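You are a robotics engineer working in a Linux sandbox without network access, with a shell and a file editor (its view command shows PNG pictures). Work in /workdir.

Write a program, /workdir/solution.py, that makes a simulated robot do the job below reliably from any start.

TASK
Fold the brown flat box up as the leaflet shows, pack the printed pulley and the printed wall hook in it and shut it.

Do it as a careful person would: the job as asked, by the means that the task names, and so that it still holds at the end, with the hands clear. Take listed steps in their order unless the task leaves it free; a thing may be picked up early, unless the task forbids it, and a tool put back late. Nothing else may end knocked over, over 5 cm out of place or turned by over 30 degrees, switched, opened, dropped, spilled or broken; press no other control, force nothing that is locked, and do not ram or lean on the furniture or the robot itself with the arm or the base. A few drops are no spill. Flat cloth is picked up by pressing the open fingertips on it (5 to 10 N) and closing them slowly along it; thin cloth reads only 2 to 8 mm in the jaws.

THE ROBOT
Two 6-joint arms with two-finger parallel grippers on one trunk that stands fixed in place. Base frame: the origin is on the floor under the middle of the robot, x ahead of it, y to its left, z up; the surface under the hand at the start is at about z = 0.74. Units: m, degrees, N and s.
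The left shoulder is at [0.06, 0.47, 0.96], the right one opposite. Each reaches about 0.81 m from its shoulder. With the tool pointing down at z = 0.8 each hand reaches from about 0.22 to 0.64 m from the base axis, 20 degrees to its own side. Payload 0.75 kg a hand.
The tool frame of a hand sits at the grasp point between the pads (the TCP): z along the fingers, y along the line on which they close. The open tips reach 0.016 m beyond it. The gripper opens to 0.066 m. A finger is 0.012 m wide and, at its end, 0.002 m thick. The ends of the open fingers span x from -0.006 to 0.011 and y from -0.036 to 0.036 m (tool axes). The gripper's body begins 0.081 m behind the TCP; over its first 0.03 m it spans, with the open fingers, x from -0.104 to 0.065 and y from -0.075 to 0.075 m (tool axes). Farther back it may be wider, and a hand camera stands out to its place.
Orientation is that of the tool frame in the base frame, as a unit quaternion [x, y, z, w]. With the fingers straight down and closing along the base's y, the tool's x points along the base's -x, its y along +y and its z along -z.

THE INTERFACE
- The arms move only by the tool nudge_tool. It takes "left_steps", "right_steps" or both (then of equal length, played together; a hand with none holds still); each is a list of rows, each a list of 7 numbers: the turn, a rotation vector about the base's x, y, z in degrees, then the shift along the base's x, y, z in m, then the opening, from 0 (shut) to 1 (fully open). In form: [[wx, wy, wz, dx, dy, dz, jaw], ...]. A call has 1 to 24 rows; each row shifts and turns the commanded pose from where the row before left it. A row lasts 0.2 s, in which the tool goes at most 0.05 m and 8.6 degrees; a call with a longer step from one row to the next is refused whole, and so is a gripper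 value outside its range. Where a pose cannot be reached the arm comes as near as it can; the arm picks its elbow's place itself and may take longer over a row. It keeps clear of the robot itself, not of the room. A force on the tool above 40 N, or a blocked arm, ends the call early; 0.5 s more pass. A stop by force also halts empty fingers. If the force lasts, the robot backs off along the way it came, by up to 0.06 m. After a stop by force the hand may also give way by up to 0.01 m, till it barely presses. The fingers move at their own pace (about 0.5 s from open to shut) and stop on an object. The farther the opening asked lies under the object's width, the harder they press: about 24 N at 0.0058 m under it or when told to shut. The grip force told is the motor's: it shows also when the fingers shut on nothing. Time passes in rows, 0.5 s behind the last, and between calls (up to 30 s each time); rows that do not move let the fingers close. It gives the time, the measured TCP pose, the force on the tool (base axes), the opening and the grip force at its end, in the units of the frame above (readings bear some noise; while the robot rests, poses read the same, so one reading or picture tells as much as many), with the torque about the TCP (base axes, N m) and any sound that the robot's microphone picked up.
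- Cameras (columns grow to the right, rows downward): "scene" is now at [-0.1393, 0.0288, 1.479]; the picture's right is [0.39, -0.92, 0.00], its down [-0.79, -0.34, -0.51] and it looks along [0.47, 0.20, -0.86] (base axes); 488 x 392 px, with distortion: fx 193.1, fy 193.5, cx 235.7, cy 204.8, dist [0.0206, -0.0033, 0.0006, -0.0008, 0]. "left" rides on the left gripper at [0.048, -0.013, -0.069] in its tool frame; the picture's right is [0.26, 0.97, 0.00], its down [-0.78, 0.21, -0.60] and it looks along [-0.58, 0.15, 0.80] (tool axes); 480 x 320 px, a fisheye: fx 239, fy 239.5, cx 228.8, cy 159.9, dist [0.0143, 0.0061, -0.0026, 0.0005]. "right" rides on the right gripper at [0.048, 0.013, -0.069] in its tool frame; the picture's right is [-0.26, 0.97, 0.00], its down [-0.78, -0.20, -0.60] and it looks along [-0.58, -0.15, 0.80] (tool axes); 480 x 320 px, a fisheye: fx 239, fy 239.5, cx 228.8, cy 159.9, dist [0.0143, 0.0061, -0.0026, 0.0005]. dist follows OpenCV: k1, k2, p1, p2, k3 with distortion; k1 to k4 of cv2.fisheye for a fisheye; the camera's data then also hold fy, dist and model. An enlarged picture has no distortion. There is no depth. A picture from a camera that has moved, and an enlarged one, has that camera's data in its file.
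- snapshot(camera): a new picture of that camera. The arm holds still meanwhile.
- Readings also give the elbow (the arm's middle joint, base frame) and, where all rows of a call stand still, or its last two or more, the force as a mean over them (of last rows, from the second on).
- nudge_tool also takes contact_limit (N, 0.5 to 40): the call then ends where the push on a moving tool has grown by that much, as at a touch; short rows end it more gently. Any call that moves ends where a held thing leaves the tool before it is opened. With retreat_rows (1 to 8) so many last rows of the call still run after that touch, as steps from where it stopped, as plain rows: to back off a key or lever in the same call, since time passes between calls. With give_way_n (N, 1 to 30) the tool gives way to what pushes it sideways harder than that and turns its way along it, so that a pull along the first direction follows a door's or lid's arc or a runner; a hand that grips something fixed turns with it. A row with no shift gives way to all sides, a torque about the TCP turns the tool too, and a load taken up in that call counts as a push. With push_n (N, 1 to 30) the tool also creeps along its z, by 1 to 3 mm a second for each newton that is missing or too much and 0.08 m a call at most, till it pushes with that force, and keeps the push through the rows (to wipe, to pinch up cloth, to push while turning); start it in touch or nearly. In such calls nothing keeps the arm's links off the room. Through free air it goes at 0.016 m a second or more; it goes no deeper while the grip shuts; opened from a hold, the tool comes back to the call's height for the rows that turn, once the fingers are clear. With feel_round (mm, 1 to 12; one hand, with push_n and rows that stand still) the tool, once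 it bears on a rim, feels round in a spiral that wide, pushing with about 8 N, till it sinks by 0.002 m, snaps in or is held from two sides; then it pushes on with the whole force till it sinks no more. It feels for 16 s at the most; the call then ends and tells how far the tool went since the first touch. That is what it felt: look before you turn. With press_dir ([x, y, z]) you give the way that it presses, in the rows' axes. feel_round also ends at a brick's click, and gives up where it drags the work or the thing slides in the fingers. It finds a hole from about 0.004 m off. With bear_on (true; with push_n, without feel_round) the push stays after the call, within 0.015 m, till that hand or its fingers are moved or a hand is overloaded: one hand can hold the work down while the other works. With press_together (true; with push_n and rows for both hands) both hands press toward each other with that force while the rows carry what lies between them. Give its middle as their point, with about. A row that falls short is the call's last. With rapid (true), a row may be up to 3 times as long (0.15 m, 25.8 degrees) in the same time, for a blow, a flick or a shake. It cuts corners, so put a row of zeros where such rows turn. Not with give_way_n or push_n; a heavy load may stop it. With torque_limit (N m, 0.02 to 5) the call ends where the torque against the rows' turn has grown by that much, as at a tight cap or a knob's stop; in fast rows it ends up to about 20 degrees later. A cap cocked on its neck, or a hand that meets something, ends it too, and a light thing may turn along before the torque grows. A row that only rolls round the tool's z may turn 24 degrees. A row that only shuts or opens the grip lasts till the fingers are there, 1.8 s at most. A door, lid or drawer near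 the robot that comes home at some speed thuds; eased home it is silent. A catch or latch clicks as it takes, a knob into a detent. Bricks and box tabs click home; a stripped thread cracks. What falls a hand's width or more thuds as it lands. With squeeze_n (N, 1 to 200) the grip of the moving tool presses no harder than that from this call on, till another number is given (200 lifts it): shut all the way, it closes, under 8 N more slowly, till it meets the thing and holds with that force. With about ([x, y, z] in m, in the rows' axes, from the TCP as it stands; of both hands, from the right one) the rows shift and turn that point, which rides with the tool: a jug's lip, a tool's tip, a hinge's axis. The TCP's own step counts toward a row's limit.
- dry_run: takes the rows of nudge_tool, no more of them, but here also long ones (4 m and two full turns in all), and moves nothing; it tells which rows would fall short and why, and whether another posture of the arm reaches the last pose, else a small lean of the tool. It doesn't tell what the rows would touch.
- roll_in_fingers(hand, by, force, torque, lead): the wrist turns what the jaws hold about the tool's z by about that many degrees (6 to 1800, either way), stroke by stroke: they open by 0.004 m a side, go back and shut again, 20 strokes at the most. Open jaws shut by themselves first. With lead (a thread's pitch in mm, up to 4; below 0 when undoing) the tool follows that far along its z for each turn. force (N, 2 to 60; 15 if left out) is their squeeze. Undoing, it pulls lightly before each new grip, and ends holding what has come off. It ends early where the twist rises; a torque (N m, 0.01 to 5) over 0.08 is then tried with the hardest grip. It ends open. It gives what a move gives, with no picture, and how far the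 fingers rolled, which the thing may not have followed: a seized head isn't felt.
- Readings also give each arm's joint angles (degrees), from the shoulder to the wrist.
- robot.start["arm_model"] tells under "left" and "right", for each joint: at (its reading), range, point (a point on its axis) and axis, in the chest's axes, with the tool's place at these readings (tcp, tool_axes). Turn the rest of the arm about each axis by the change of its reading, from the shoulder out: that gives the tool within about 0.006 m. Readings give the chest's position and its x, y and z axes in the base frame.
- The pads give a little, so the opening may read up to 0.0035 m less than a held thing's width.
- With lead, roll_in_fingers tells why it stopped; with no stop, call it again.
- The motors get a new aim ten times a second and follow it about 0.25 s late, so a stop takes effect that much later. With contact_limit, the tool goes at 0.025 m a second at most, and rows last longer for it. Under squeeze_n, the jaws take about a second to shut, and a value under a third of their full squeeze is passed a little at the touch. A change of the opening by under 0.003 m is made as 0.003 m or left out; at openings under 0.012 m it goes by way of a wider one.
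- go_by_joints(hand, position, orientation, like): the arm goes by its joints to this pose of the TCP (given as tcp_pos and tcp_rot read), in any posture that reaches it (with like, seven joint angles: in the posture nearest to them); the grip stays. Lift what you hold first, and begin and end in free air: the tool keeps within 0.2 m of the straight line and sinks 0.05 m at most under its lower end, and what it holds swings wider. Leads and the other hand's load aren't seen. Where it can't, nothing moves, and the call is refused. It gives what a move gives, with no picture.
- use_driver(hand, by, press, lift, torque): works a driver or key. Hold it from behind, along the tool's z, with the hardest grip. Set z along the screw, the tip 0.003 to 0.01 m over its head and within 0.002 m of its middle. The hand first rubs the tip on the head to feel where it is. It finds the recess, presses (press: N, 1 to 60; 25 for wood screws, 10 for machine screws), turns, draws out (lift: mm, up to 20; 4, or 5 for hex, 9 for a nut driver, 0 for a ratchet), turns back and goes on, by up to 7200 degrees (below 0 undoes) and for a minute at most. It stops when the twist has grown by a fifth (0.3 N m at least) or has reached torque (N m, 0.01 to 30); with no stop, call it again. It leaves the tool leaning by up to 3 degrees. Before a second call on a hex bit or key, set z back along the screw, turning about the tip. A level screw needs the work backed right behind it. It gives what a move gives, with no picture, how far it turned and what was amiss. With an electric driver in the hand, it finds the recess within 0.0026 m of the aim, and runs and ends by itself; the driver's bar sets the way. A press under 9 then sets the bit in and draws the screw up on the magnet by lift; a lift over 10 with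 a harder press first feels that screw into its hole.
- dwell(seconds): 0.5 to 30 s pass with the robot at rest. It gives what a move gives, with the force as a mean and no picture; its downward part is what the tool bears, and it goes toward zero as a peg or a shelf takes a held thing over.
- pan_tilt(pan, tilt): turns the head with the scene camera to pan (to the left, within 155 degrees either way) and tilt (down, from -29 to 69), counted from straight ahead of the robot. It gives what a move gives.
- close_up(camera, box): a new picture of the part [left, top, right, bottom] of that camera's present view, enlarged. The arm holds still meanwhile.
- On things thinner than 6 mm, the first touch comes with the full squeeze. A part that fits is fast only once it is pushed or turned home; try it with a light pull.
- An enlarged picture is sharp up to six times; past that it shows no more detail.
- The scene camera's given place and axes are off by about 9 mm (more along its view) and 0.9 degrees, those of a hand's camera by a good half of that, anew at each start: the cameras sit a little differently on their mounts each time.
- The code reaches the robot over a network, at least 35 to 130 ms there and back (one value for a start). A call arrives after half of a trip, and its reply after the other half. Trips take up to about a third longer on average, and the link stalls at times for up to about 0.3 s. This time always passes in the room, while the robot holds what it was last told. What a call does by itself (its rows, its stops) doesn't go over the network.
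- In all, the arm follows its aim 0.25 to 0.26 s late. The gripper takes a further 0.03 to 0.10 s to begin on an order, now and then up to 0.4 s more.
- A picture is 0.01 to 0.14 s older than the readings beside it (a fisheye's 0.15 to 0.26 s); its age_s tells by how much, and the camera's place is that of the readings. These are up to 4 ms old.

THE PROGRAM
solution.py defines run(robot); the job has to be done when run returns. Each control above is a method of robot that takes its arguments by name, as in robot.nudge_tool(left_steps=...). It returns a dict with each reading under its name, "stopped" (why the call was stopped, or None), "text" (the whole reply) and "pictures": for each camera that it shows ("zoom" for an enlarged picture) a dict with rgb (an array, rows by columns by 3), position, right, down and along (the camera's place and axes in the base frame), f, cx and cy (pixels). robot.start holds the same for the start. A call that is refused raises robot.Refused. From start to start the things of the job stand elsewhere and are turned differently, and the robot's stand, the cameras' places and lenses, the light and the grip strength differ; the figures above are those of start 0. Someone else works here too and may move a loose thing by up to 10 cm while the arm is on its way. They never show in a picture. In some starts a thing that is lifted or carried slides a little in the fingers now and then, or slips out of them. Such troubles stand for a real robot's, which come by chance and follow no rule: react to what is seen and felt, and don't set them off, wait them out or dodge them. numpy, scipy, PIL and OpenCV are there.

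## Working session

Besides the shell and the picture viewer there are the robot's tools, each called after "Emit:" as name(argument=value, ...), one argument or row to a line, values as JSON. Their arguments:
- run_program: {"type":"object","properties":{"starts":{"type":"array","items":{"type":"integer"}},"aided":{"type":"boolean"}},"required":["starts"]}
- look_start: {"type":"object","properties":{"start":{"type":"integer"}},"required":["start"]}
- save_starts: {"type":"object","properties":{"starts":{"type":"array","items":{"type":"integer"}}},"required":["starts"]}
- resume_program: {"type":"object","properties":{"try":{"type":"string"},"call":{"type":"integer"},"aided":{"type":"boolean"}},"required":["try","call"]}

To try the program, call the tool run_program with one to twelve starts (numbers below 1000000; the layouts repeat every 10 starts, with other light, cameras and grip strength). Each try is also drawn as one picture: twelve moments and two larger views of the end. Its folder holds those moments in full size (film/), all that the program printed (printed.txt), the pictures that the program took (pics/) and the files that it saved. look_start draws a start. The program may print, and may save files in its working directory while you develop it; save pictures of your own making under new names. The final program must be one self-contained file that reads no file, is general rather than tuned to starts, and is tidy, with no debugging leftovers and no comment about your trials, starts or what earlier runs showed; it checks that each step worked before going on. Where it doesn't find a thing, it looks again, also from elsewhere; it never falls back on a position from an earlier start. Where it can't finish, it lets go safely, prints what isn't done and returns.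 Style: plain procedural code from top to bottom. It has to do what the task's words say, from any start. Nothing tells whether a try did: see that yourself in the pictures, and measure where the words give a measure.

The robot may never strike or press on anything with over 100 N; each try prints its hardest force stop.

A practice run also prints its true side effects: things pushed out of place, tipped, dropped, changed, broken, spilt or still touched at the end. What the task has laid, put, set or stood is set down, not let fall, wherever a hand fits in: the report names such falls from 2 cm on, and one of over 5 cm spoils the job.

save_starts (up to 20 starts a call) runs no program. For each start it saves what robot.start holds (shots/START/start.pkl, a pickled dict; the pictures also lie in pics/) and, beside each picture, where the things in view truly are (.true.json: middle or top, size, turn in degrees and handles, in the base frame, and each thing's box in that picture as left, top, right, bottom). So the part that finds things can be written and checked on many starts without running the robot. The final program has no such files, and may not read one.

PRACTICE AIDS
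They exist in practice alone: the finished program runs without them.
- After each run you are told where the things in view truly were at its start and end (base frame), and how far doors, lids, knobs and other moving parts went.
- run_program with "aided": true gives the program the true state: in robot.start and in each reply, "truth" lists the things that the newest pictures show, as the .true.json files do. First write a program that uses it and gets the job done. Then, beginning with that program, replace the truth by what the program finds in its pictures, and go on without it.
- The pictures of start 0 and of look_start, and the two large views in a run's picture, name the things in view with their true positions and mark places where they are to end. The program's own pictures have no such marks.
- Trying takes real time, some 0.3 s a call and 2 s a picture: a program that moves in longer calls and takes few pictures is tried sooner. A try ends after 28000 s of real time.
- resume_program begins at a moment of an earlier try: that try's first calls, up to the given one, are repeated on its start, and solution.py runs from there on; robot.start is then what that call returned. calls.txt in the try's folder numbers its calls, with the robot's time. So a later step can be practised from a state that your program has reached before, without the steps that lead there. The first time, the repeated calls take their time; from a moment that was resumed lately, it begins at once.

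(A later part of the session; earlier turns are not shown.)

```bash
cd /workdir && cat src/c_model.py src/d_see.py
```

```text
# ---------------------------------------------------------------- the box as hinged panels
# Box frame: origin under the middle of the bottom, X toward the far side wall, Y toward the front wall, Z up.

def blank_panels():
    """name: (parent, a point of the crease, its axis, outline), all in the flat blank."""
    def mirrored(half):
        return half + [(-x, y) for x, y in half[::-1]]

    panels = {
        'bottom': (None, None, None, mirrored([(.0815, -.0767), (.0815, .0767)])),
        'front': ('bottom', (0, .0767), (1, 0), mirrored([(.082, .0767), (.082, .125)])),
        'top': ('front', (0, .125), (1, 0), mirrored([(.0785, .125), (.0785, .1316)])),
        'inner': ('top', (0, .1316), (1, 0),
                  mirrored([(.0785, .1316), (.0757, .178), (.062, .178), (.060, .181), (.029, .181), (.027, .178)])),
        'back': ('bottom', (0, -.0767), (-1, 0), mirrored([(.0805, -.1247), (.0805, -.0767)])),
        'lid': ('back', (0, -.1247), (-1, 0), mirrored([(.077, -.2676), (.077, -.1247)])),
        'flap': ('lid', (0, -.2676), (-1, 0), mirrored([(.060, -.308), (.0715, -.2676)]))}
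    side = [(.0815, -.0735), (.129, -.0735), (.129, .0735), (.0815, .0735)]
    front_ear = [(.084, .0735), (.127, .0735), (.127, .1135), (.117, .1333), (.084, .1333)]
    back_ear = [(.084, -.129), (.117, -.129), (.127, -.109), (.127, -.0735), (.084, -.0735)]
    wing = [(.077, -.2615), (.116, -.246), (.116, -.1755), (.109, -.161), (.101, -.149), (.092, -.139),
            (.084, -.1335), (.077, -.1315)]
    for where, s in (('far', 1), ('near', -1)):
        for name, parent, point, axis, outline in (
                ('side', 'bottom', (s * .0815, 0), (0, -s), side),
                ('front ear', where + ' side', (0, .0735), (1, 0), front_ear),
                ('back ear', where + ' side', (0, -.0735), (-1, 0), back_ear),
                ('wing', 'lid', (s * .077, 0), (0, -s), wing)):
            panels[where + ' ' + name] = (parent, point, axis, [(s * x, y) for x, y in outline][::s])
    return panels


PANELS = blank_panels()
THICK = 0.003


def cut_edges(step=0.005):
    """Points (x, y, outward nx, ny) along each panel's share of the blank's outline."""
    outlines = {name: np.array(panel[3], 'float32') for name, panel in PANELS.items()}
    edges = {}
    for name, outline in outlines.items():
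        points = []
        for a, b in zip(outline, np.roll(outline, -1, 0)):
            along = unit(b - a)
            out = np.array([along[1], -along[0]])
            n = int(np.linalg.norm(b - a) / step)
            for i in range(n):
                p = a + (b - a) * (i + 0.5) / n
                beyond = tuple(float(v) for v in 1000 * (p + 0.005 * out))
                if all(cv2.pointPolygonTest(1000 * o, beyond, False) < 0 for o in outlines.values()):
                    points.append([*p, *out])
        edges[name] = np.array(points).reshape(-1, 4)
    return edges


CUT_EDGES = cut_edges()


def panel_frames(folds):
    """For each panel the turn and shift that take it from the flat blank to where these folds put it."""
    frames = {'bottom': (np.eye(3), np.zeros(3))}
    for name, (parent, point, axis, _) in PANELS.items():
        if parent:
            R = turn(np.array([*axis, 0.0]) * folds.get(name, 0))
            c = np.array([*point, THICK / 2])
            A, a = frames[parent]
            frames[name] = (A @ R, A @ (c - R @ c) + a)
    return frames


def from_box(points, pose=None):
    x, y, yaw = S['box'] if pose is None else pose
    return np.asarray(points, float) @ rz(yaw).T + [x, y, TABLE]


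def to_box(points):
    x, y, yaw = S['box']
    return (np.asarray(points, float) - [x, y, TABLE]) @ rz(yaw)


def box_tool(azimuth, tilt, roll=0.0):
    return tool(S['box'][2] + azimuth, tilt, roll)


# ---------------------------------------------------------------- cameras

def camera_axes(pic):
    return np.column_stack([pic['right'], pic['down'], pic['along']])


def placed(pic, position, axes):
    return dict(pic, position=position, right=axes[:, 0], down=axes[:, 1], along=axes[:, 2])


def nudged(pic, x):
    """The picture with its camera shifted by x[:3] (mm) and turned by x[3:] (degrees)."""
    return placed(pic, pic['position'] + np.asarray(x[:3]) / 1000, turn(x[3:]) @ camera_axes(pic))


def on_hand(pic, zero, mount):
    """A hand camera's picture, placed by the joints' zeros and the mount's error."""
    hand, (p0, R0) = pic['hand'], pic['read']
    p, R = forward(hand, inverse(hand, p0, R0) + zero)
    return placed(pic, p + R @ (R0.T @ (pic['told'][0] - p0) + mount[:3] / 1000), R @ turn(mount[3:]) @ R0.T @ pic['told'][1])


def corrected(pic):
    if 'hand' in pic:
        return on_hand(pic, S['zero'][pic['hand']], S['mount'][pic['hand']])
    return nudged(placed(pic, *pic['told']), S['mount']['scene'])


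def take(camera, box=None):
    """A picture, or an enlarged part of one, with its camera where the calibration puts it."""
    if box is None:
        pic = note(S['robot'].snapshot(camera=camera))['pictures'][camera]
    else:
        pic = note(S['robot'].close_up(camera=camera, box=[int(round(v)) for v in box]))['pictures']['zoom']
    pic = dict(pic, told=(np.array(pic['position']), camera_axes(pic)))
    if camera in HANDS:
        pic.update(hand=camera, read=read_pose(camera))
    return corrected(pic)


def close_look(centre, half):
    """The scene camera's enlarged view of what lies within about `half` of a point."""
    scene = corrected(S['scene'])
    u, v = project(scene, centre)[0]
    k = half * scene['f'] / ((centre - scene['position']) @ scene['along'])
    height, width = scene['rgb'].shape[:2]
    wide = k * width / height
    u, v = np.clip(u, wide, width - wide), np.clip(v, k, height - k)
    return take('scene', [u - wide, v - k, u + wide, v + k])


def project(pic, points):
    x, y, z = ((np.atleast_2d(points) - pic['position']) @ camera_axes(pic)).T
    k = pic.get('dist')
    if pic.get('model') == 'fisheye':
        r = np.hypot(x, y) + 1e-12
        t = np.arctan2(r, z)
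        s = t * (1 + k[0] * t ** 2 + k[1] * t ** 4 + k[2] * t ** 6 + k[3] * t ** 8) / r
        a, b = x * s, y * s
    else:
        z = np.maximum(z, 1e-4)
        a, b = x / z, y / z
        if k is not None:
            r2 = a * a + b * b
            s = 1 + k[0] * r2 + k[1] * r2 ** 2 + k[4] * r2 ** 3
            a, b = (a * s + 2 * k[2] * a * b + k[3] * (r2 + 2 * a * a),
                    b * s + k[2] * (r2 + 2 * b * b) + 2 * k[3] * a * b)
    return np.column_stack([pic['cx'] + pic['f'] * a, pic['cy'] + pic.get('fy', pic['f']) * b])


def sample(image, uv):
    uv = np.clip(uv, -1e4, 1e4).astype('float32')
    return cv2.remap(image, uv[..., 0], uv[..., 1], cv2.INTER_LINEAR, borderValue=(np.nan,) * 4)


def top_view(pic, xs, ys, z):
    """The picture's colours on a level grid (rows along x, columns along y)."""
    X, Y = np.meshgrid(xs, ys, indexing='ij')
    uv = project(pic, np.column_stack([X.ravel(), Y.ravel(), np.full(X.size, z)]))
    return sample(pic['rgb'].astype('float32'), uv.reshape(*X.shape, 2))


def brownness(pic):
    if 'brown' not in pic:
        rgb = cv2.GaussianBlur(pic['rgb'].astype('float32'), (0, 0), 0.8)
        brown = rgb[..., 0] - rgb[..., 2]
        if 'hand' in pic:
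            dark = (rgb.sum(2) < 0.3 * np.percentile(rgb.sum(2), 80)).astype('uint8')
            dark = cv2.dilate(cv2.morphologyEx(dark, cv2.MORPH_OPEN, np.ones((7, 7))), np.ones((5, 5)))
            brown[dark > 0] = np.nan
        pic['brown'] = brown
    return pic['brown']


def flat_outline(names):
    """Points on the upper cut edges of these flat panels, and points just outside them (box frame)."""
    e = np.vstack([CUT_EDGES[n] for n in names])
    points = np.column_stack([e[:, :2], np.full(len(e), THICK)])
    return points, np.column_stack([e[:, 2:], np.zeros(len(e))])


def find_outline(pic, points, outward, reach):
    """Where the card's colour ends, within `reach` pixels across each outline point: pixels, normals, found."""
    brown = brownness(pic)
    uv = project(pic, points)
    along = project(pic, points + 0.001 * np.cross(UP, outward)) - uv
    normal = np.column_stack([along[:, 1], -along[:, 0]])
    normal /= np.linalg.norm(normal, axis=1)[:, None] + 1e-9
    normal *= np.sign(((project(pic, points + 0.001 * outward) - uv) * normal).sum(1))[:, None]
    s = np.arange(-reach - 2, reach + 2.01, 0.5)
    profile = sample(brown, uv[:, None] + s[None, :, None] * normal[:, None])
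    fall, s = np.nan_to_num(profile[:, :-6] - profile[:, 6:]), s[3:-3]
    peaks = (fall >= np.roll(fall, 1, 1)) & (fall >= np.roll(fall, -1, 1))
    i = 1 + (fall * peaks * (1 - 0.3 * np.abs(s) / reach))[:, 1:-1].argmax(1)
    a, b, c = (fall[np.arange(len(uv)), i + d] for d in (-1, 0, 1))
    offset = s[i] + 0.5 * np.clip(0.5 * (a - c) / np.minimum(a - 2 * b + c, -1e-6), -1, 1)
    found = (b > 0.22 * (np.nanpercentile(brown, 90) - np.nanpercentile(brown, 10))) & (b >= a) & (b >= c)
    return uv + offset[:, None] * normal, normal, found


def outline_errors(pic, points, match):
    pixels, normal, found = match
    return ((project(pic, points[found]) - pixels[found]) * normal[found]).sum(1)


def fit_flat(pic, names, pose, reaches, doubt=0.0):
    """The pose that lays these flat panels' outline on a picture whose distance is in doubt, and how many points agree."""
    points, outward = flat_outline(names)
    scale, x = np.array([0.001, 0.001, 0.3]), np.zeros(4)

    def view(x):
        return nudged(pic, np.r_[doubt * x[3] * pic['along'], 0, 0, 0]), from_box(points, pose + x[:3] * scale)

    for reach in reaches:
        match = find_outline(*view(x), outward @ rz(pose[2]).T, reach)
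        fit = least_squares(lambda x: np.r_[outline_errors(*view(x), match), 0.05 * x], x, loss='cauchy', f_scale=max(reach / 5, 0.7))
        x = fit.x
    return pose + x[:3] * scale, int((np.abs(fit.fun[:-4]) < 3).sum())


def search_blank(scene):
    """The flat blank's rough pose: where its shape best covers brown and is ringed by something else."""
    cell = 0.005
    xs, ys = np.arange(-0.1, 1.05, cell), np.arange(-0.85, 0.85, cell)
    r, g, b = np.nan_to_num(top_view(scene, xs, ys, TABLE)).transpose(2, 0, 1)
    warmth = (r - b) / (r + g + b + 30)
    low, high = np.percentile(warmth[70:150, 100:240], [20, 92])
    card = (np.clip((warmth - low) / (high - low), 0, 1) * (g < r) * (g > b)).astype('float32')
    best = (-1, None)
    for yaw in range(-180, 180, 4):
        shape = np.zeros((141, 141), 'uint8')
        for panel in PANELS.values():
            corners = np.array(panel[3]) @ rz(yaw)[:2, :2].T / cell + 70
            cv2.fillPoly(shape, [np.round(corners[:, ::-1]).astype('int32')], 1)
        ring = cv2.dilate(shape, np.ones((7, 7))) - shape
        score = cv2.matchTemplate(card, (shape / shape.sum() - ring / ring.sum()).astype('float32'), cv2.TM_CCORR)
        i, j = np.unravel_index(score.argmax(), score.shape)
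        if score[i, j] > best[0]:
            best = (score[i, j], (xs[i + 70], ys[j + 70], yaw))
    return best


def locate_blank():
    for pan, tilt in ((None, None), (-15, 55), (15, 45)):
        if pan is not None:
            note(S['robot'].pan_tilt(pan=pan, tilt=tilt))
        S['scene'] = take('scene')
        score, pose = search_blank(S['scene'])
        if score > 0.3:
            pic = close_look(from_box([0, -0.06, 0], pose), 0.24)
            S['box'], agree = fit_flat(pic, PANELS, pose, (20, 14, 8, 4), doubt=1)
            if agree > 100:
                return pic
    raise Failed('the flat box was not found')


def fit_camera(pic, points, outward, reaches):
    """The outline's pixels in a picture whose camera may stand well off its told place."""
    x = np.zeros(6)
    for reach in reaches:
        match = find_outline(nudged(pic, x), points, outward, reach)
        x = least_squares(lambda x: np.r_[outline_errors(nudged(pic, x), points, match), x / [15, 15, 15, 4, 4, 4] * reach / 6],
                          x, loss='cauchy', f_scale=max(reach / 5, 0.5)).x
    pixels, normal, found = match
    found[found] = np.abs(outline_errors(nudged(pic, x), points, match)) < 0.8
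    return pixels, normal, found


def calibration_views(hand):
    """Joint angles from which a hand's camera sees the blank, with the wrist turned in different ways."""
    side = 1 if hand == 'left' else -1
    centre = from_box([0, -0.05, 0])
    views = []
    for roll, tilt, lean, height in ((0, 35, 0, 0.23), (-60, 25, 30, 0.17), (-110, 30, -10, 0.21), (-40, 10, -40, 0.15),
                                     (30, 40, -35, 0.14), (100, 30, 15, 0.20), (70, 15, 45, 0.15), (0, 45, 35, 0.17)):
        bearing = heading(centre - SHOULDER[hand])
        R = tool(bearing + side * lean, tilt, side * roll)
        sight = R @ unit([-0.4, 0, 0.9])
        p = centre + sight * (height + 0.07) / min(sight[2], -0.75) - R @ [0.048, 0, -0.069]
        p[2] = TABLE + height
        p[0] = np.clip(p[0], 0.30 + 0.1 * R[0, 2], 0.52)
        for _ in range(40):
            q = joints_for(hand, p, R)
            if q[1] < 60 and q[2] > 35:
                break
            p[:2] -= 0.01 * unit((p - SHOULDER[hand])[:2])
        if joint_margin(q) > 5:
            views.append(q)
    return views


def fingertip_pixels(pics):
    """The corners of the two open fingertips in a hand's pictures: the tops of what stays dark in all of them."""
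    grey = np.median([pic['rgb'].mean(2) for pic in pics], axis=0).astype('float32')
    grey = cv2.resize(grey, None, fx=4, fy=4, interpolation=cv2.INTER_CUBIC)
    dark = cv2.morphologyEx((grey < 0.6 * np.median(grey[:400])).astype('uint8'), cv2.MORPH_OPEN, np.ones((3, 3)))
    _, labels = cv2.connectedComponents(dark)
    pixels = []
    for s, middle in zip((-1, 1), project(pics[0], finger_points(pics[0], [0.005, 0.042, -0.01]))):
        v, u = np.nonzero(labels == labels[int(4 * middle[1]), int(4 * middle[0])])
        top = np.argmin(v + 0.5 * s * u)
        pixels.append([(u[top] + 0.5) / 4 - 0.5, (v[top] + 0.5) / 4 - 0.5])
    return np.array(pixels)


def finger_points(pic, point):
    """A point of one open finger and its twin on the other, where they were when the picture was taken."""
    p, R = forward(pic['hand'], inverse(pic['hand'], *pic['read']) + S['zero'][pic['hand']])
    return p + (np.array([[1, -1, 1], [1, 1, 1]]) * point) @ R.T


def adjust_cameras(shots, tips):
    """Fit joint zeros, camera mounts and the blank's pose to the outlines and fingertips that the pictures show."""
    points, _ = flat_outline(PANELS)
    pose, axes = S['box'].copy(), S['scene']['told'][1]
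    spread = np.r_[np.tile([0.8, 0.8, 0.8, 2.5, 2.5, 4, 4, 4, 4, 0.4, 0.4, 0.4], 2), 6, 6, 16, 0.7, 0.7, 0.7]

    def unpack(x):
        for i, hand in enumerate(HANDS):
            S['zero'][hand], S['mount'][hand] = x[12 * i:12 * i + 6], x[12 * i + 6:12 * i + 12]
        S['mount']['scene'] = np.r_[axes @ x[24:27], x[27:30]]
        S['box'] = pose + x[30:] * [0.001, 0.001, 0.3]

    def errors(x):
        unpack(x)
        return np.concatenate([outline_errors(corrected(pic), from_box(points), match)[::2] / 1.5 for pic, match in shots]
                              + [(project(corrected(pic), finger_points(pic, TIP_CORNER)) - pixels).ravel() / 0.8 for pic, pixels in tips]
                              + [x[:30] / spread, x[30:] / 30])

    start = np.r_[S['zero']['left'], S['mount']['left'], S['zero']['right'], S['mount']['right'],
                  S['mount']['scene'][:3] @ axes, S['mount']['scene'][3:], 0, 0, 0]
    unpack(least_squares(errors, start, loss='soft_l1', x_scale='jac', max_nfev=25).x)
    return [np.sqrt(np.mean(outline_errors(corrected(pic), from_box(points), match) ** 2)) for pic, match in shots]


def calibrate():
    """Use the flat blank as a target to find the joints' zeros and where the three cameras really sit."""
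    points, outward = flat_outline(PANELS)
    for _ in range(4):
        before = locate_blank()
        pose = S['box'].copy()
        pics = [before]
        for hand in HANDS:
            for q in calibration_views(hand):
                swing({hand: q}, OPENING, rest=3)
                pics.append(take(hand))
            swing({hand: park_joints(hand)})
        pics.append(locate_blank())
        if np.all(np.abs(S['box'] - pose) < [0.002, 0.002, 0.5]):
            break
    else:
        raise Failed('the flat box did not lie still')
    seen = [[pic for pic in pics if pic.get('hand') == hand] for hand in HANDS]
    tips = [(own[0], fingertip_pixels(own)) for own in seen]
    for reaches in ((40, 25, 14, 7, 3), (8, 4, 2)):
        shots = [(pic, fit_camera(corrected(pic), from_box(points), outward @ rz(S['box'][2]).T,
                                  reaches if 'hand' in pic else (14, 7, 3))) for pic in pics]
        shots = [shot for shot in shots if shot[1][2].sum() > 50]
        errors = adjust_cameras(shots, tips)
    for hand in HANDS:
        hold_joints(hand, S['aim'][hand])
    for hand in HANDS:
        if sum(e < 2 and shot[0].get('hand') == hand for e, shot in zip(errors, shots)) < 4:
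            raise Failed('the %s hand camera could not be calibrated' % hand)
    for pic in (pics[-1], seen[0][0], seen[1][0]):
        learn_colours(corrected(pic))
    learn_clutter()


def begin(robot):
    S.clear()
    S.update(robot=robot, reading=robot.start, aim={}, goal={}, way={}, command={}, doubt={}, opening=dict.fromkeys(HANDS, OPENING),
             folds={}, colours={}, clutter=False, clicks=0, placed=None,
             zero={hand: np.zeros(6) for hand in HANDS}, mount={camera: np.zeros(6) for camera in (*HANDS, 'scene')})
    for hand in HANDS:
        S['way'][hand] = np.array([0, 0.3, 0, 0, 0, 0])
        S['command'][hand] = command_for(hand, read_joints(hand), S['way'][hand])
        hold_joints(hand, read_joints(hand))
    swing({hand: park_joints(hand) for hand in HANDS})
    note(robot.pan_tilt(pan=0, tilt=52))
```

```bash
cd /workdir && cat src/d_see2.py src/e_fold.py
```

```text
# ---------------------------------------------------------------- seeing the half-folded box and the parts
# Every picture is laid out on the table's plane, where a thing covers the shadow that it casts from the camera.

CELL = 0.0015
GRID = np.arange(0.15, 0.85, CELL), np.arange(-0.55, 0.45, CELL)
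SLABS = {name: np.array([(x, y, z) for x, y in panel[3] for z in (0, THICK)]) for name, panel in PANELS.items()}


def cast(eye, points):
    """Where the rays from a camera through these points meet the table."""
    rays = points - eye
    return eye[:2] + rays[:, :2] * (TABLE - eye[2]) / np.minimum(rays[:, 2:], -0.02)


def shadow(eye, pose, frames):
    mask = np.zeros((len(GRID[0]), len(GRID[1])), 'uint8')
    for name, (A, a) in frames.items():
        cells = (cast(eye, from_box(SLABS[name] @ A.T + a, pose)) - [GRID[0][0], GRID[1][0]]) / CELL
        cv2.fillConvexPoly(mask, cv2.convexHull(np.round(16 * cells[:, ::-1]).astype('int32')), 1, shift=4)
    return mask


def table_colours(pic):
    rgb = top_view(dict(pic, rgb=cv2.GaussianBlur(pic['rgb'], (0, 0), 0.8)), *GRID, TABLE)
    r, g, b = np.nan_to_num(rgb).transpose(2, 0, 1)
    return (r - b) / (r + g + b + 30), r + g + b, g < 0.9 * b


def learn_colours(pic):
    """How warm the table and the card look to this camera, and how bright the card is."""
    warmth, bright, _ = table_colours(pic)
    card = shadow(pic['position'], S['box'], panel_frames({}))
    lit = bright > 0.4 * np.percentile(bright[card > 0], 90)
    around, card = (cv2.dilate(card, np.ones((21, 21))) > card) & lit, (card > 0) & lit
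    S['colours'][pic.get('hand', 'scene')] = np.percentile(warmth[around], 35), np.median(warmth[card]), np.median(bright[card])


def card_votes(pic):
    """+1 where the picture shows card, -1 where it shows something else, 0 where it cannot tell."""
    table, card, usual = S['colours'][pic.get('hand', 'scene')]
    warmth, bright, purple = table_colours(pic)
    votes = np.clip(4 * ((warmth - table) / (card - table) - 0.55), -1, 1)
    dark = cv2.morphologyEx(((bright < 0.55 * usual) & (votes < 0)).astype('uint8'), cv2.MORPH_OPEN, np.ones((3, 3)))
    votes[(dark > 0) | (bright < 0.25 * usual) | purple | S['clutter']] = 0
    return votes.astype('float32')


def learn_clutter():
    """Leave out the places around the flat box that could be taken for card, such as the floor."""
    scene = corrected(S['scene'])
    blank = cv2.dilate(shadow(scene['position'], S['box'], panel_frames({})), np.ones((15, 15)))
    S['clutter'] = cv2.dilate(((card_votes(scene) > -0.3) & (blank == 0)).astype('uint8'), np.ones((7, 7))) > 0


def match_box(pics, free=(), steps=(8, 4, 2, 1, 0.5)):
    """The pose and the free folds whose shadows cover the card best, and how well their rims agree (1 at best)."""
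    views = [(pic['position'], card_votes(pic)) for pic in pics]
    scale = np.array([0.001, 0.001, 0.4] + [1.0] * len(free))

    def shadows(x):
        frames = panel_frames({**S['folds'], **dict(zip(free, x[3:]))})
        return [(shadow(eye, x[:3], frames), votes) for eye, votes in views]

    def score(x):
        return sum(cv2.mean(votes, mask)[0] * cv2.countNonZero(mask) for mask, votes in shadows(x))

    x = np.r_[S['box'], [S['folds'].get(name, 0) for name in free]]
    for step in steps:
        best, improved = score(x), True
        while improved:
            improved = False
            for move in step * np.vstack([np.diag(scale), -np.diag(scale)]):
                while (tried := score(x + move)) > best:
                    x, best, improved = x + move, tried, True
        if step == 8:
            for i in range(3, len(x)):
                x = max((np.r_[x[:i], angle, x[i + 1:]] for angle in (x[i], *range(0, 101, 10))), key=score)
    mask, votes = shadows(x)[0]
    inner, outer = mask > cv2.erode(mask, np.ones((11, 11))), cv2.dilate(mask, np.ones((11, 11))) > mask
    agree = (votes[inner].sum() - votes[outer].sum()) / (np.abs(votes[inner | outer]).sum() + 100)
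    return x[:3], dict(zip(free, x[3:])), agree


def box_picture(half=0.22):
    return close_look(from_box([0, -0.06, 0.03]), half)


def away(pose, distance, degrees):
    return np.linalg.norm(S['box'][:2] - pose[:2]) > distance or abs(S['box'][2] - pose[2]) > degrees


def loose_folds():
    """The folds that stand free: the back wall and the lid once they are up, and a front wall that is half up."""
    if S['folds'].get('back'):
        return 'back', 'lid'
    return ('front',) if 0 < S['folds'].get('front', 0) < 75 else ()


def locate():
    """Find the box's pose anew; while its lid lies flat, the lid's cut edges tell it best."""
    free = loose_folds()
    for half in (0.22, 0.26, 0.3, 0.22):
        pic, before = box_picture(half), S['box']
        S['box'], folds, agree = match_box([pic], free)
        if agree > 0.6 and not away(before, 0.03, 10):
            S['folds'].update(folds)
            if not S['folds'].get('back'):
                flat = [name for name, (A, _) in panel_frames(S['folds']).items() if A[2, 2] > 0.999]
                S['box'], _ = fit_flat(pic, flat, S['box'], (8, 4))
            return
    raise Failed('the box was not found')


def watch_box():
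    if away(match_box([box_picture()], steps=(4, 2, 1))[0], 0.007, 3):
        raise Failed('the box has moved')


def check_fold(name, least, *hands):
    """Measure a fold with the scene camera and the cameras of these hands."""
    free = dict.fromkeys((*loose_folds(), name))
    angle = match_box([box_picture()] + [take(hand) for hand in hands], free, (8, 4, 2))[1][name]
    if angle < least:
        S['folds'][name] = max(angle, 0)
        raise Failed('the %s stands at only %.0f degrees' % (name, angle))


# name: the outline, the place to grip it and the width there. The hook is gripped across its x.
PARTS = {'pulley': (0.025 * np.array([rz(a)[0, :2] for a in range(0, 360, 15)]), (0, 0), 0.05),
         'wall hook': (np.array([(-36, -18), (36, -18), (36, 18), (7, 18), (7, 11), (29, 11), (29, -3), (21, -11), (-36, -11)]) / 1000,
                       (-0.014, -0.0145), 0.007)}
PART_HEIGHT = 0.019


def part_colour(name, rgb):
    r, g, b = np.nan_to_num(rgb).transpose(2, 0, 1)
    if name == 'pulley':
        return (np.minimum(g, b) - r > 0.08 * (r + g + b) + 4) & (b > 0.78 * g) & (g > 0.8 * b)
    return (np.minimum(r, b) - g > 0.05 * (r + g + b) + 3) & (b > 0.6 * r) & (r > 0.6 * b)


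def fit_part(name, pic, near, reach):
    """A part's place, turn and side up within `reach` of a point, and how well its shape fits there."""
    cell, size = 0.001, 70
    xs, ys = (c + np.arange(-reach - size * cell, reach + size * cell, cell) for c in near[:2])
    seen = part_colour(name, top_view(pic, xs, ys, TABLE)).astype('float32')
    seen = cv2.morphologyEx(seen, cv2.MORPH_CLOSE, np.ones((5, 5)))
    best = dict(fit=0.0)
    for yaw, mirror in [(0, 1)] if name == 'pulley' else [(yaw, mirror) for yaw in range(0, 360, 4) for mirror in (1, -1)]:
        outline, shape = near[:2] + (PARTS[name][0] * [1, mirror]) @ rz(yaw)[:2, :2].T, np.zeros((2 * size + 1, 2 * size + 1), 'uint8')
        for z in np.linspace(TABLE, TABLE + PART_HEIGHT, 6):
            corners = (cast(pic['position'], np.column_stack([outline, np.full(len(outline), z)])) - near[:2]) / cell + size
            cv2.fillPoly(shape, [np.round(16 * corners[:, ::-1]).astype('int32')], 1, shift=4)
        shared = cv2.matchTemplate(seen, shape.astype('float32'), cv2.TM_CCORR)
        i, j = np.unravel_index(shared.argmax(), shared.shape)
        fit = shared[i, j] / (shape.sum() + seen[i:i + 2 * size + 1, j:j + 2 * size + 1].sum() - shared[i, j])
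        if fit > best['fit']:
            best = dict(fit=fit, place=np.array([xs[i + size], ys[j + size], TABLE]), yaw=yaw, mirror=mirror)
    return best


def search_part(name, pic):
    """The patch of a picture that is most like the part in colour and shape."""
    cell = 0.003
    xs, ys = np.arange(0.24, 0.80, cell), np.arange(-0.42, 0.42, cell)
    seen = part_colour(name, top_view(pic, xs, ys, TABLE + PART_HEIGHT / 2)).astype('uint8')
    _, _, stats, middles = cv2.connectedComponentsWithStats(seen)
    areas, parts = stats[1:, 4] * cell ** 2, [dict(fit=0.0)]
    for k in [k for k in np.argsort(np.abs(areas - 0.0024)) if 0.0003 < areas[k] < 0.005][:2]:
        near = np.array([xs[0] + cell * middles[k + 1, 1], ys[0] + cell * middles[k + 1, 0], TABLE])
        parts.append(fit_part(name, pic if 'hand' in pic else close_look(near, 0.09), near, 0.03))
    return max(parts, key=lambda part: part['fit'])


def find_part(name):
    """Look for a part with the scene camera; if that does not show it whole, with each hand's camera too."""
    parts = [search_part(name, close_look(np.array([0.52, 0, TABLE]), 0.32))]
    for hand, x, y, azimuth in (('right', 0.52, -0.25, 60), ('left', 0.52, 0.25, -60), ('right', 0.36, -0.36, 0), ('left', 0.36, 0.16, -90)):
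        if parts[-1]['fit'] > 0.65:
            break
        swing({hand: joints_for(hand, np.array([x, y, 1.0]), tool(azimuth, 0))}, OPENING, rest=3)
        parts.append(search_part(name, take(hand)))
        stand_back(hand)
    part = max(parts, key=lambda part: part['fit'])
    if part['fit'] < 0.35:
        raise Failed('the %s was not found' % name)
    return part


# ---------------------------------------------------------------- holding, shifting and folding

SIDE = {'left': 1, 'right': -1}
OTHER = {'left': 'right', 'right': 'left'}
END = np.array([0.0025, 0.0, 0.016])
HEEL = np.array([0.0085, 0.0, 0.016])
FLANK = np.array([0.0185, 0.0, -0.012])


def wait(seconds):
    note(S['robot'].dwell(seconds=seconds))


def box_vector(v):
    return rz(S['box'][2]) @ np.asarray(v, float)


def leaned(R, outward, degrees):
    """The tool leant so that its body hangs out along a direction of the box."""
    return turn(degrees * np.cross(UP, box_vector(outward))) @ R


def pad(R, outward, opening, point=END):
    """The tip of the finger that stands farther out along a direction of the box."""
    return point + [0, np.sign(R[:, 1] @ box_vector(outward)) * opening / 2, 0]


def aimed_at(hand):
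    return S['goal'][hand][0] + S['goal'][hand][1] @ END


def safe_height():
    return TABLE + (0.21 if S['folds'].get('back') else 0.11)


def rise(hand):
    if aimed_at(hand)[2] < safe_height() - 0.001:
        line(hand, [way(np.r_[aimed_at(hand)[:2], safe_height()], speed=0.025)], END)


def fly(hand, p, R, point=END, opening=None, watch=False):
    """Rise, cross over at a safe height and come down to a place; a box that nothing holds is watched on the way."""
    rise(hand)
    swing({hand: joints_near(hand, np.r_[p[:2], max(p[2], safe_height())], R, point)}, opening, rest=0)
    if watch:
        watch_box()
    line(hand, [way(p, speed=0.025)], point)
    if watch:
        watch_box()


def stand_back(*hands):
    for hand in hands:
        try:
            rise(hand)
        except Failed:
            swing({hand: S['aim'][hand] - [0, 15, 0, 0, 0, 0]})
    swing({hand: inverse(hand, np.array([0.38, 0.27 * SIDE[hand] - 0.07, 0.98]), tool(-60 * SIDE[hand], 10)) for hand in hands}, OPENING)


def pinching(hand):
    return 0.0008 < gap(hand) < 0.013 and S['reading'][hand + '_grasp_force'] > 3


def check_pinch(hand, name):
    if not pinching(hand):
        raise Failed('the %s is not between the fingers' % name)


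def pinch(hand, name):
    """Shut the fingers on a panel; if it stood askew and they stopped early, shut them once more."""
    line(hand, [way(opening=0)], END, rest=2)
    if S['reading'][hand + '_grasp_force'] < 11:
        line(hand, [way(opening=gap(hand) + 0.005)], END, rest=1)
        line(hand, [way(opening=0)], END, rest=2)
    check_pinch(hand, name)


def heel(R):
    """The middle between the fingertips' lowest corners."""
    return np.array([0.0085 if R[2, 0] < 0 else -0.003, 0.0, 0.016])


def hold(hand, place, azimuth, tilt, roll=0, opening=OPENING, force=6):
    """Hold the card down with the fingertips."""
    point = heel(box_tool(azimuth, tilt, roll))
    fly(hand, from_box([*place, 0.02]), box_tool(azimuth, tilt, roll), point, opening, watch=True)
    line(hand, [way(from_box([*place, THICK])), way(push=-force * UP)], point, rest=1)


def let_go(hand):
    point = heel(S['goal'][hand][1])
    p = tip_at(hand, point)
    line(hand, [way(p, speed=0.008), way(p + 0.02 * UP)], point)


def together(ways, point):
    """Both hands go through their waypoints in step."""
    tracks = {hand: line_track(hand, ways[hand], point) for hand in ways}
    n = max(len(track) for track in tracks.values())
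    for hand, track in tracks.items():
        table = np.array([[*S['aim'][hand], S['opening'][hand]]] + [[*q, opening] for q, opening in track])
        steps = np.column_stack([np.interp(np.linspace(0, 1, n + 1)[1:], np.linspace(0, 1, len(table)), column) for column in table.T])
        tracks[hand] = [(step[:6], step[6]) for step in steps]
    play(tracks, rest=1)


def shift_box(pose):
    """Slide the box to a pose, with a hand on each end of it."""
    places = {'left': (0.01, -0.02) if S['folds'].get('front') else (0, 0.15), 'right': (0, -0.25)}
    tools = {}
    for hand, place in places.items():
        ends = [(from_box([*place, 0], at) - SHOULDER[hand])[:2] for at in (S['box'], pose)]
        tools[hand] = tool(heading(sum(ends)), np.clip(300 * (max(map(np.linalg.norm, ends)) - 0.55), 10, 38))
        fly(hand, from_box([*place, 0.02]), tools[hand], HEEL, 0.008, watch=True)
    together({hand: [way(from_box([*place, THICK])), way(push=-5 * UP)] for hand, place in places.items()}, HEEL)
    ways = {}
    for hand, place in places.items():
        start, goal = from_box([*place, THICK]), from_box([*place, THICK], pose)
        drag = (goal - start) / max(np.linalg.norm(goal - start), 0.008)
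        ways[hand] = [way(goal + 0.003 * drag, push=3 * drag - 5 * UP)]
    together(ways, HEEL)
    S['box'] = np.array(pose, float)
    together({hand: [way(tip_at(hand, HEEL)), way(tip_at(hand, HEEL) + 0.02 * UP)] for hand in HANDS}, HEEL)
    stand_back(*HANDS)


def pry(hand, edge, outward, azimuth):
    """Raise a flat panel's cut edge: nip it against a fingertip that stands on the card, and roll over that tip."""
    edge, outward = np.array([*edge, 0.0]), np.array([*outward, 0.0])

    def nip(inward, height, roll, opening, force):
        R = leaned(box_tool(azimuth, 0), -outward, roll)
        inner = from_box(edge - inward * outward + height * UP)
        return way(inner + R @ (END - pad(R, -outward, opening)), R, opening, -force * UP, 0.008)

    for roll in (-2.6, -1.3, -3.4, 0.2):
        first = nip(0.060, 0.02, roll, OPENING, 0)
        fly(hand, first['p'], first['R'], END, OPENING, watch=True)
        line(hand, [nip(0.060, 0.004, roll, OPENING, 0), nip(0.060, 0.004, roll, OPENING, 11.5)], END, rest=1)
        line(hand, [nip(0.059, 0.004, roll, 0.053, 11.5)] * 3 + [nip(0.059, 0.004, 28, 0.05, 11.5)], END)
        nipped = S['reading'][hand + '_grasp_force'] > 1.5
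        wait(4 if nipped else 0.5)
        line(hand, [nip(0.058, 0.004, 28, 0.05, 0), nip(0.058, 0.008, 28, 0.06, 0), nip(0.058, 0.04, 28, 0.06, 0)], END)
        stand_back(hand)
        locate()
        if nipped:
            return


def fold_side(s):
    """With the left hand on the bottom, the right one pushes a side over and holds it there while the crease sets."""
    def arc(angle, force):
        along, normal = (np.cos(np.radians(a)) * outward + np.sin(np.radians(a)) * UP for a in (angle, angle + 90))
        return way(from_box([s * 0.0815, -0.045, THICK / 2] + 0.0385 * along - 0.0015 * normal), push=force * box_vector(normal))

    name, outward = ('far' if s > 0 else 'near') + ' side', np.array([s, 0.0, 0])
    if S['folds'].get(name, 0) < 15:
        pry('right', (s * 0.129, -0.055), (s, 0), 90)
    hold('left', (-0.015, 0.05) if s > 0 else (0.005, 0.055), -90, 30)
    R = leaned(box_tool(90, 22 if s < 0 else 28), outward, 18 if s < 0 else 12)
    tip = pad(R, outward, OPENING, HEEL)
    fly('right', from_box([s * 0.137, -0.045, 0.016]), R, tip, OPENING)
    line('right', [way(from_box([s * 0.137, -0.045, 0.0015]), speed=0.006), arc(4, 0)], tip)
    line('right', [arc(a, min(a / 25, 3)) for a in np.linspace(15, 135, 9)], tip, rest=1)
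    wait(8)
    line('right', [arc(a, 0) for a in (120, 100, 80, 61)], tip)
    S['folds'][name] = 81
    let_go('left')
    stand_back(*HANDS)
    check_fold(name, 62, *HANDS)


def fold_ear(hand, s):
    """Take an ear by its faces, turn it round its crease and hold it there while the crease sets."""
    e = SIDE[hand]
    name = ('far ' if s > 0 else 'near ') + ('front ear' if e > 0 else 'back ear')
    if name in S['folds']:
        return

    def at(angle, height=0.031, opening=None):
        p = from_box([s * 0.085, e * 0.0735, height] + rz(s * e * angle) @ [0, e * 0.034, 0])
        return way(p, box_tool(e * (s * min(angle, wrist_stop) - 90), 0), opening, speed=0.012)

    # The back wall jams on ears that stick out, so the back ears are bent farther.
    most, wrist_stop = 128 if e > 0 else 151, 100
    while wrist_stop < most and joint_margin(joints_for(hand, at(wrist_stop)['p'], at(wrist_stop)['R'], END)) > 3:
        wrist_stop += 1
    first = at(0)
    fly(hand, first['p'], first['R'], END, 0.03)
    pinch(hand, name)
    line(hand, [at(a) for a in np.linspace(12, most, 12)], END)
    wait(9)
    check_pinch(hand, name)
    rest = 0.6 * most
    line(hand, [at(a) for a in np.linspace(most - 12, rest, 4)] + [at(rest, opening=0.025), at(rest, 0.065)], END)
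    S['folds'][name] = rest


def fold_ears(hand):
    e = SIDE[hand]
    hold(OTHER[hand], (0, -0.042 if e > 0 else 0.056), 90 * e, 32, 180, 0.012)
    for s in (-1, 1):
        fold_ear(hand, s)
    let_go(OTHER[hand])
    stand_back(*HANDS)


def on_panel(name, point, folds):
    """Where a point of the flat blank gets to with these folds."""
    A, a = panel_frames(folds)[name]
    return from_box(A @ np.asarray(point, float) + a)


def on_inner_wall(along, wall, over):
    """A point of the inner wall's outer face and the way into the card there (box frame), for these two bends."""
    inner = max(min(over / 2, 10), over - 90)
    A, a = panel_frames({'front': wall, 'top': over - inner, 'inner': inner})['inner']
    return A @ [0.0, 0.1316 + along, 0] + a, A[:, 2]


def curl_front():
    """Raise the front wall by the inner wall's end, and bend the two creases at its top in."""
    def at(along, wall, over, force=0.0):
        p, normal = on_inner_wall(along, wall, over)
        return way(from_box(p), push=force * box_vector(normal), speed=0.006)

    pry('left', (0, 0.178), (0, 1), 0)
    hold('right', (0, -0.034), 90, 32, 180, 0.012, force=8)
    R = leaned(box_tool(0, 0), (0, 1, 0), 35)
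    tip = pad(R, (0, 1, 0), OPENING)
    fly('left', from_box([0, 0.187, 0.015]), R, tip, OPENING)
    line('left', [way(from_box([0, 0.187, 0.0015]), speed=0.006), at(0.037, 1, 4)], tip)
    line('left', [at(0.036, *w) for w in ((10, 15, 0.3), (24, 22, 0.8), (38, 25, 1.3), (52, 25, 1.7), (66, 25, 2), (80, 25, 2),
                                          (92, 30, 3), (93, 45, 3.5), (93, 60, 3), (93, 70, 2))], tip)
    wait(6)
    line('left', [at(0.036, 80, 55), at(0.036, 65, 48), at(0.036, 50, 40), at(0.04, 35, 35)], tip)
    S['folds'].update(front=54, top=20, inner=18)
    let_go('right')
    stand_back(*HANDS)
    check_fold('front', 35, *HANDS)


def bear_on_back_ears(height, opening, force):
    """Pressing on the back ears draws both sides upright."""
    line('right', [way(from_box([0, -0.075, height]), opening=opening, push=-force * UP, speed=0.004)], FLANK, rest=1)


def roll_inner_wall():
    """The right hand draws the sides upright; with one finger outside the front wall, the left one rolls the inner wall in."""
    def span(wall, over, outside, height, inward, down, along=0.035):
        front, back = on_inner_wall(along, wall, over)[0], np.array([0, 0.0767 + outside, height])
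        lean = np.degrees(np.arctan2(front[2] - back[2], back[1] - front[1]))
        return way(from_box((front + back) / 2), leaned(box_tool(0, 0), (0, 1, 0), lean), np.linalg.norm(front - back),
                   box_vector([0, -inward, -down]), 0.005)

    if S['folds']['top'] < 40:
        up = ((28, 30, 0.112, 0.038, 0, 0), (42, 34, 0.092, 0.050, 0, 0), (56, 40, 0.068, 0.054, 0.3, 0), (70, 45, 0.044, 0.055, 0.8, 0))
        over = ((88, 52, 0.018, 0.048, 1.2, 1), (90, 70, 0.010, 0.037, 1, 2, 0.034), (90, 92, 0.008, 0.031, 0.5, 3, 0.034))
        outside = 0.007
    else:
        up = ((40, 70, 0.06, 0.032, 0, 0), (54, 70, 0.032, 0.03, 0, 0), (70, 70, 0.016, 0.03, 0.8, 0, 0.03))
        over = ((90, 70, 0.002, 0.031, 2, 0, 0.027), (90, 100, 0.002, 0.031, 2, 1, 0.028))
        outside = 0.002
    fly('right', from_box([0, -0.077, 0.07]), box_tool(90, 60), FLANK, OPENING, watch=True)
    line('right', [way(from_box([0, -0.077, 0.049])), way(push=-5 * UP)], FLANK, rest=1)
    bear_on_back_ears(0.043, 0.055, 8)
    first = span(*up[0])
    fly('left', first['p'], first['R'], END, first['opening'])
    line('left', [span(*w) for w in up[1:]], END)
    bear_on_back_ears(0.04, 0.047, 7)
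    S['folds'].update(top=55, inner=40)
    line('left', [span(*w) for w in over], END)
    # The inner wall only just fits between the sides, so they are left free to give way.
    bear_on_back_ears(0.044, 0.05, 0)
    # Dragging the box along keeps the front wall upright till the inner wall hooks behind the ears.
    for over in (108, 118, 128):
        S['box'] = S['box'] + [*box_vector([0, -0.003, 0])[:2], 0]
        line('left', [span(90, over, 0.005, 0.026, 0.5, 3)], END)
    line('left', [span(90, 140, 0.005, 0.022, 0, 2.5, 0.037)], END)


def astride_front(width, height, down, opening=None):
    """The left hand's fingers upright, one on each side of the front wall and the inner wall."""
    return way(from_box([0, 0.0785 - width / 2, height]), box_tool(0, 0), width if opening is None else opening, -down * UP, 0.004)


def close_inner_wall():
    """Squeeze the inner wall flat by its very end, then ease the grip and stroke it down so that its tabs find their slots."""
    line('left', [astride_front(0.036, 0.016, 1.5), astride_front(0.030, 0.012, 1)], END, rest=1)
    for height, down in ((0.009, 1), (0.008, 2), (0.007, 3), (0.007, 4)):
        if tip_at('left', END)[2] > TABLE + 0.011:
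            line('left', [astride_front(0.029, height, down)], END, rest=1)
    if S['reading']['left_grasp_force'] < 12:
        line('left', [astride_front(0.022, 0.007, 1), astride_front(0.014, 0.007, 1, 0.01)], END)
        for lift in (0, 0, 0, 2, 0, 4, 2, 0):
            line('left', [astride_front(0.01, 0.007, 1 - lift, 0)], END, rest=4, squeeze_n=200)
            if gap('left') < 0.0105:
                line('left', [astride_front(0.01, 0.007, 1, 0)], END, rest=5, squeeze_n=6)
                line('left', [astride_front(0.01, 0.003, 10, 0)], END, rest=3)
            if S['clicks'] or not 0.007 < gap('left') < 0.026:
                break
            line('left', [astride_front(0.01, 0.007, 1 - lift, gap('left') + 0.003)], END, rest=6)
    closed = S['clicks'] or 0.007 < gap('left') < 0.015
    line('left', [astride_front(0.01, 0.006, 2, 0.016), astride_front(0, 0.008, 0, OPENING)], END)
    line('left', [dict(astride_front(0, 0.08, 0, OPENING), speed=0.01)], END, squeeze_n=200)
    if not closed:
        raise Failed('the inner wall jammed')


def press_ridge():
    """Press the front wall's top down with both fingertips till the tabs click."""
    locate()
    for y in (0.0705, 0.0675, 0.0735):
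        fly('left', from_box([0, y, 0.07]), box_tool(-90, 0), END, 0.05, watch=True)
        with contextlib.suppress(Failed):
            line('left', [way(from_box([0, y, 0.052]), speed=0.005), way(push=-15 * UP, speed=0.005)], END, rest=10)
        line('left', [way(from_box([0, y, 0.07]))], END)
        if S['clicks']:
            break
    stand_back('left')


def lock_front():
    if S['folds']['front'] < 75:
        roll_inner_wall()
    else:
        above = astride_front(0.036, 0.07, 0)
        fly('left', above['p'], above['R'], END, above['opening'], watch=True)
    close_inner_wall()
    stand_back(*HANDS)
    S['folds'].update(front=90)
    check_fold('front', 75, *HANDS)
    press_ridge()
    check_fold('front', 75, *HANDS)
    if not S['clicks']:
        raise Failed('the tabs did not click')
    S['folds'].update(dict.fromkeys([name for name in PANELS if 'side' in name or 'ear' in name.split()] + ['top', 'inner'], 90))
```

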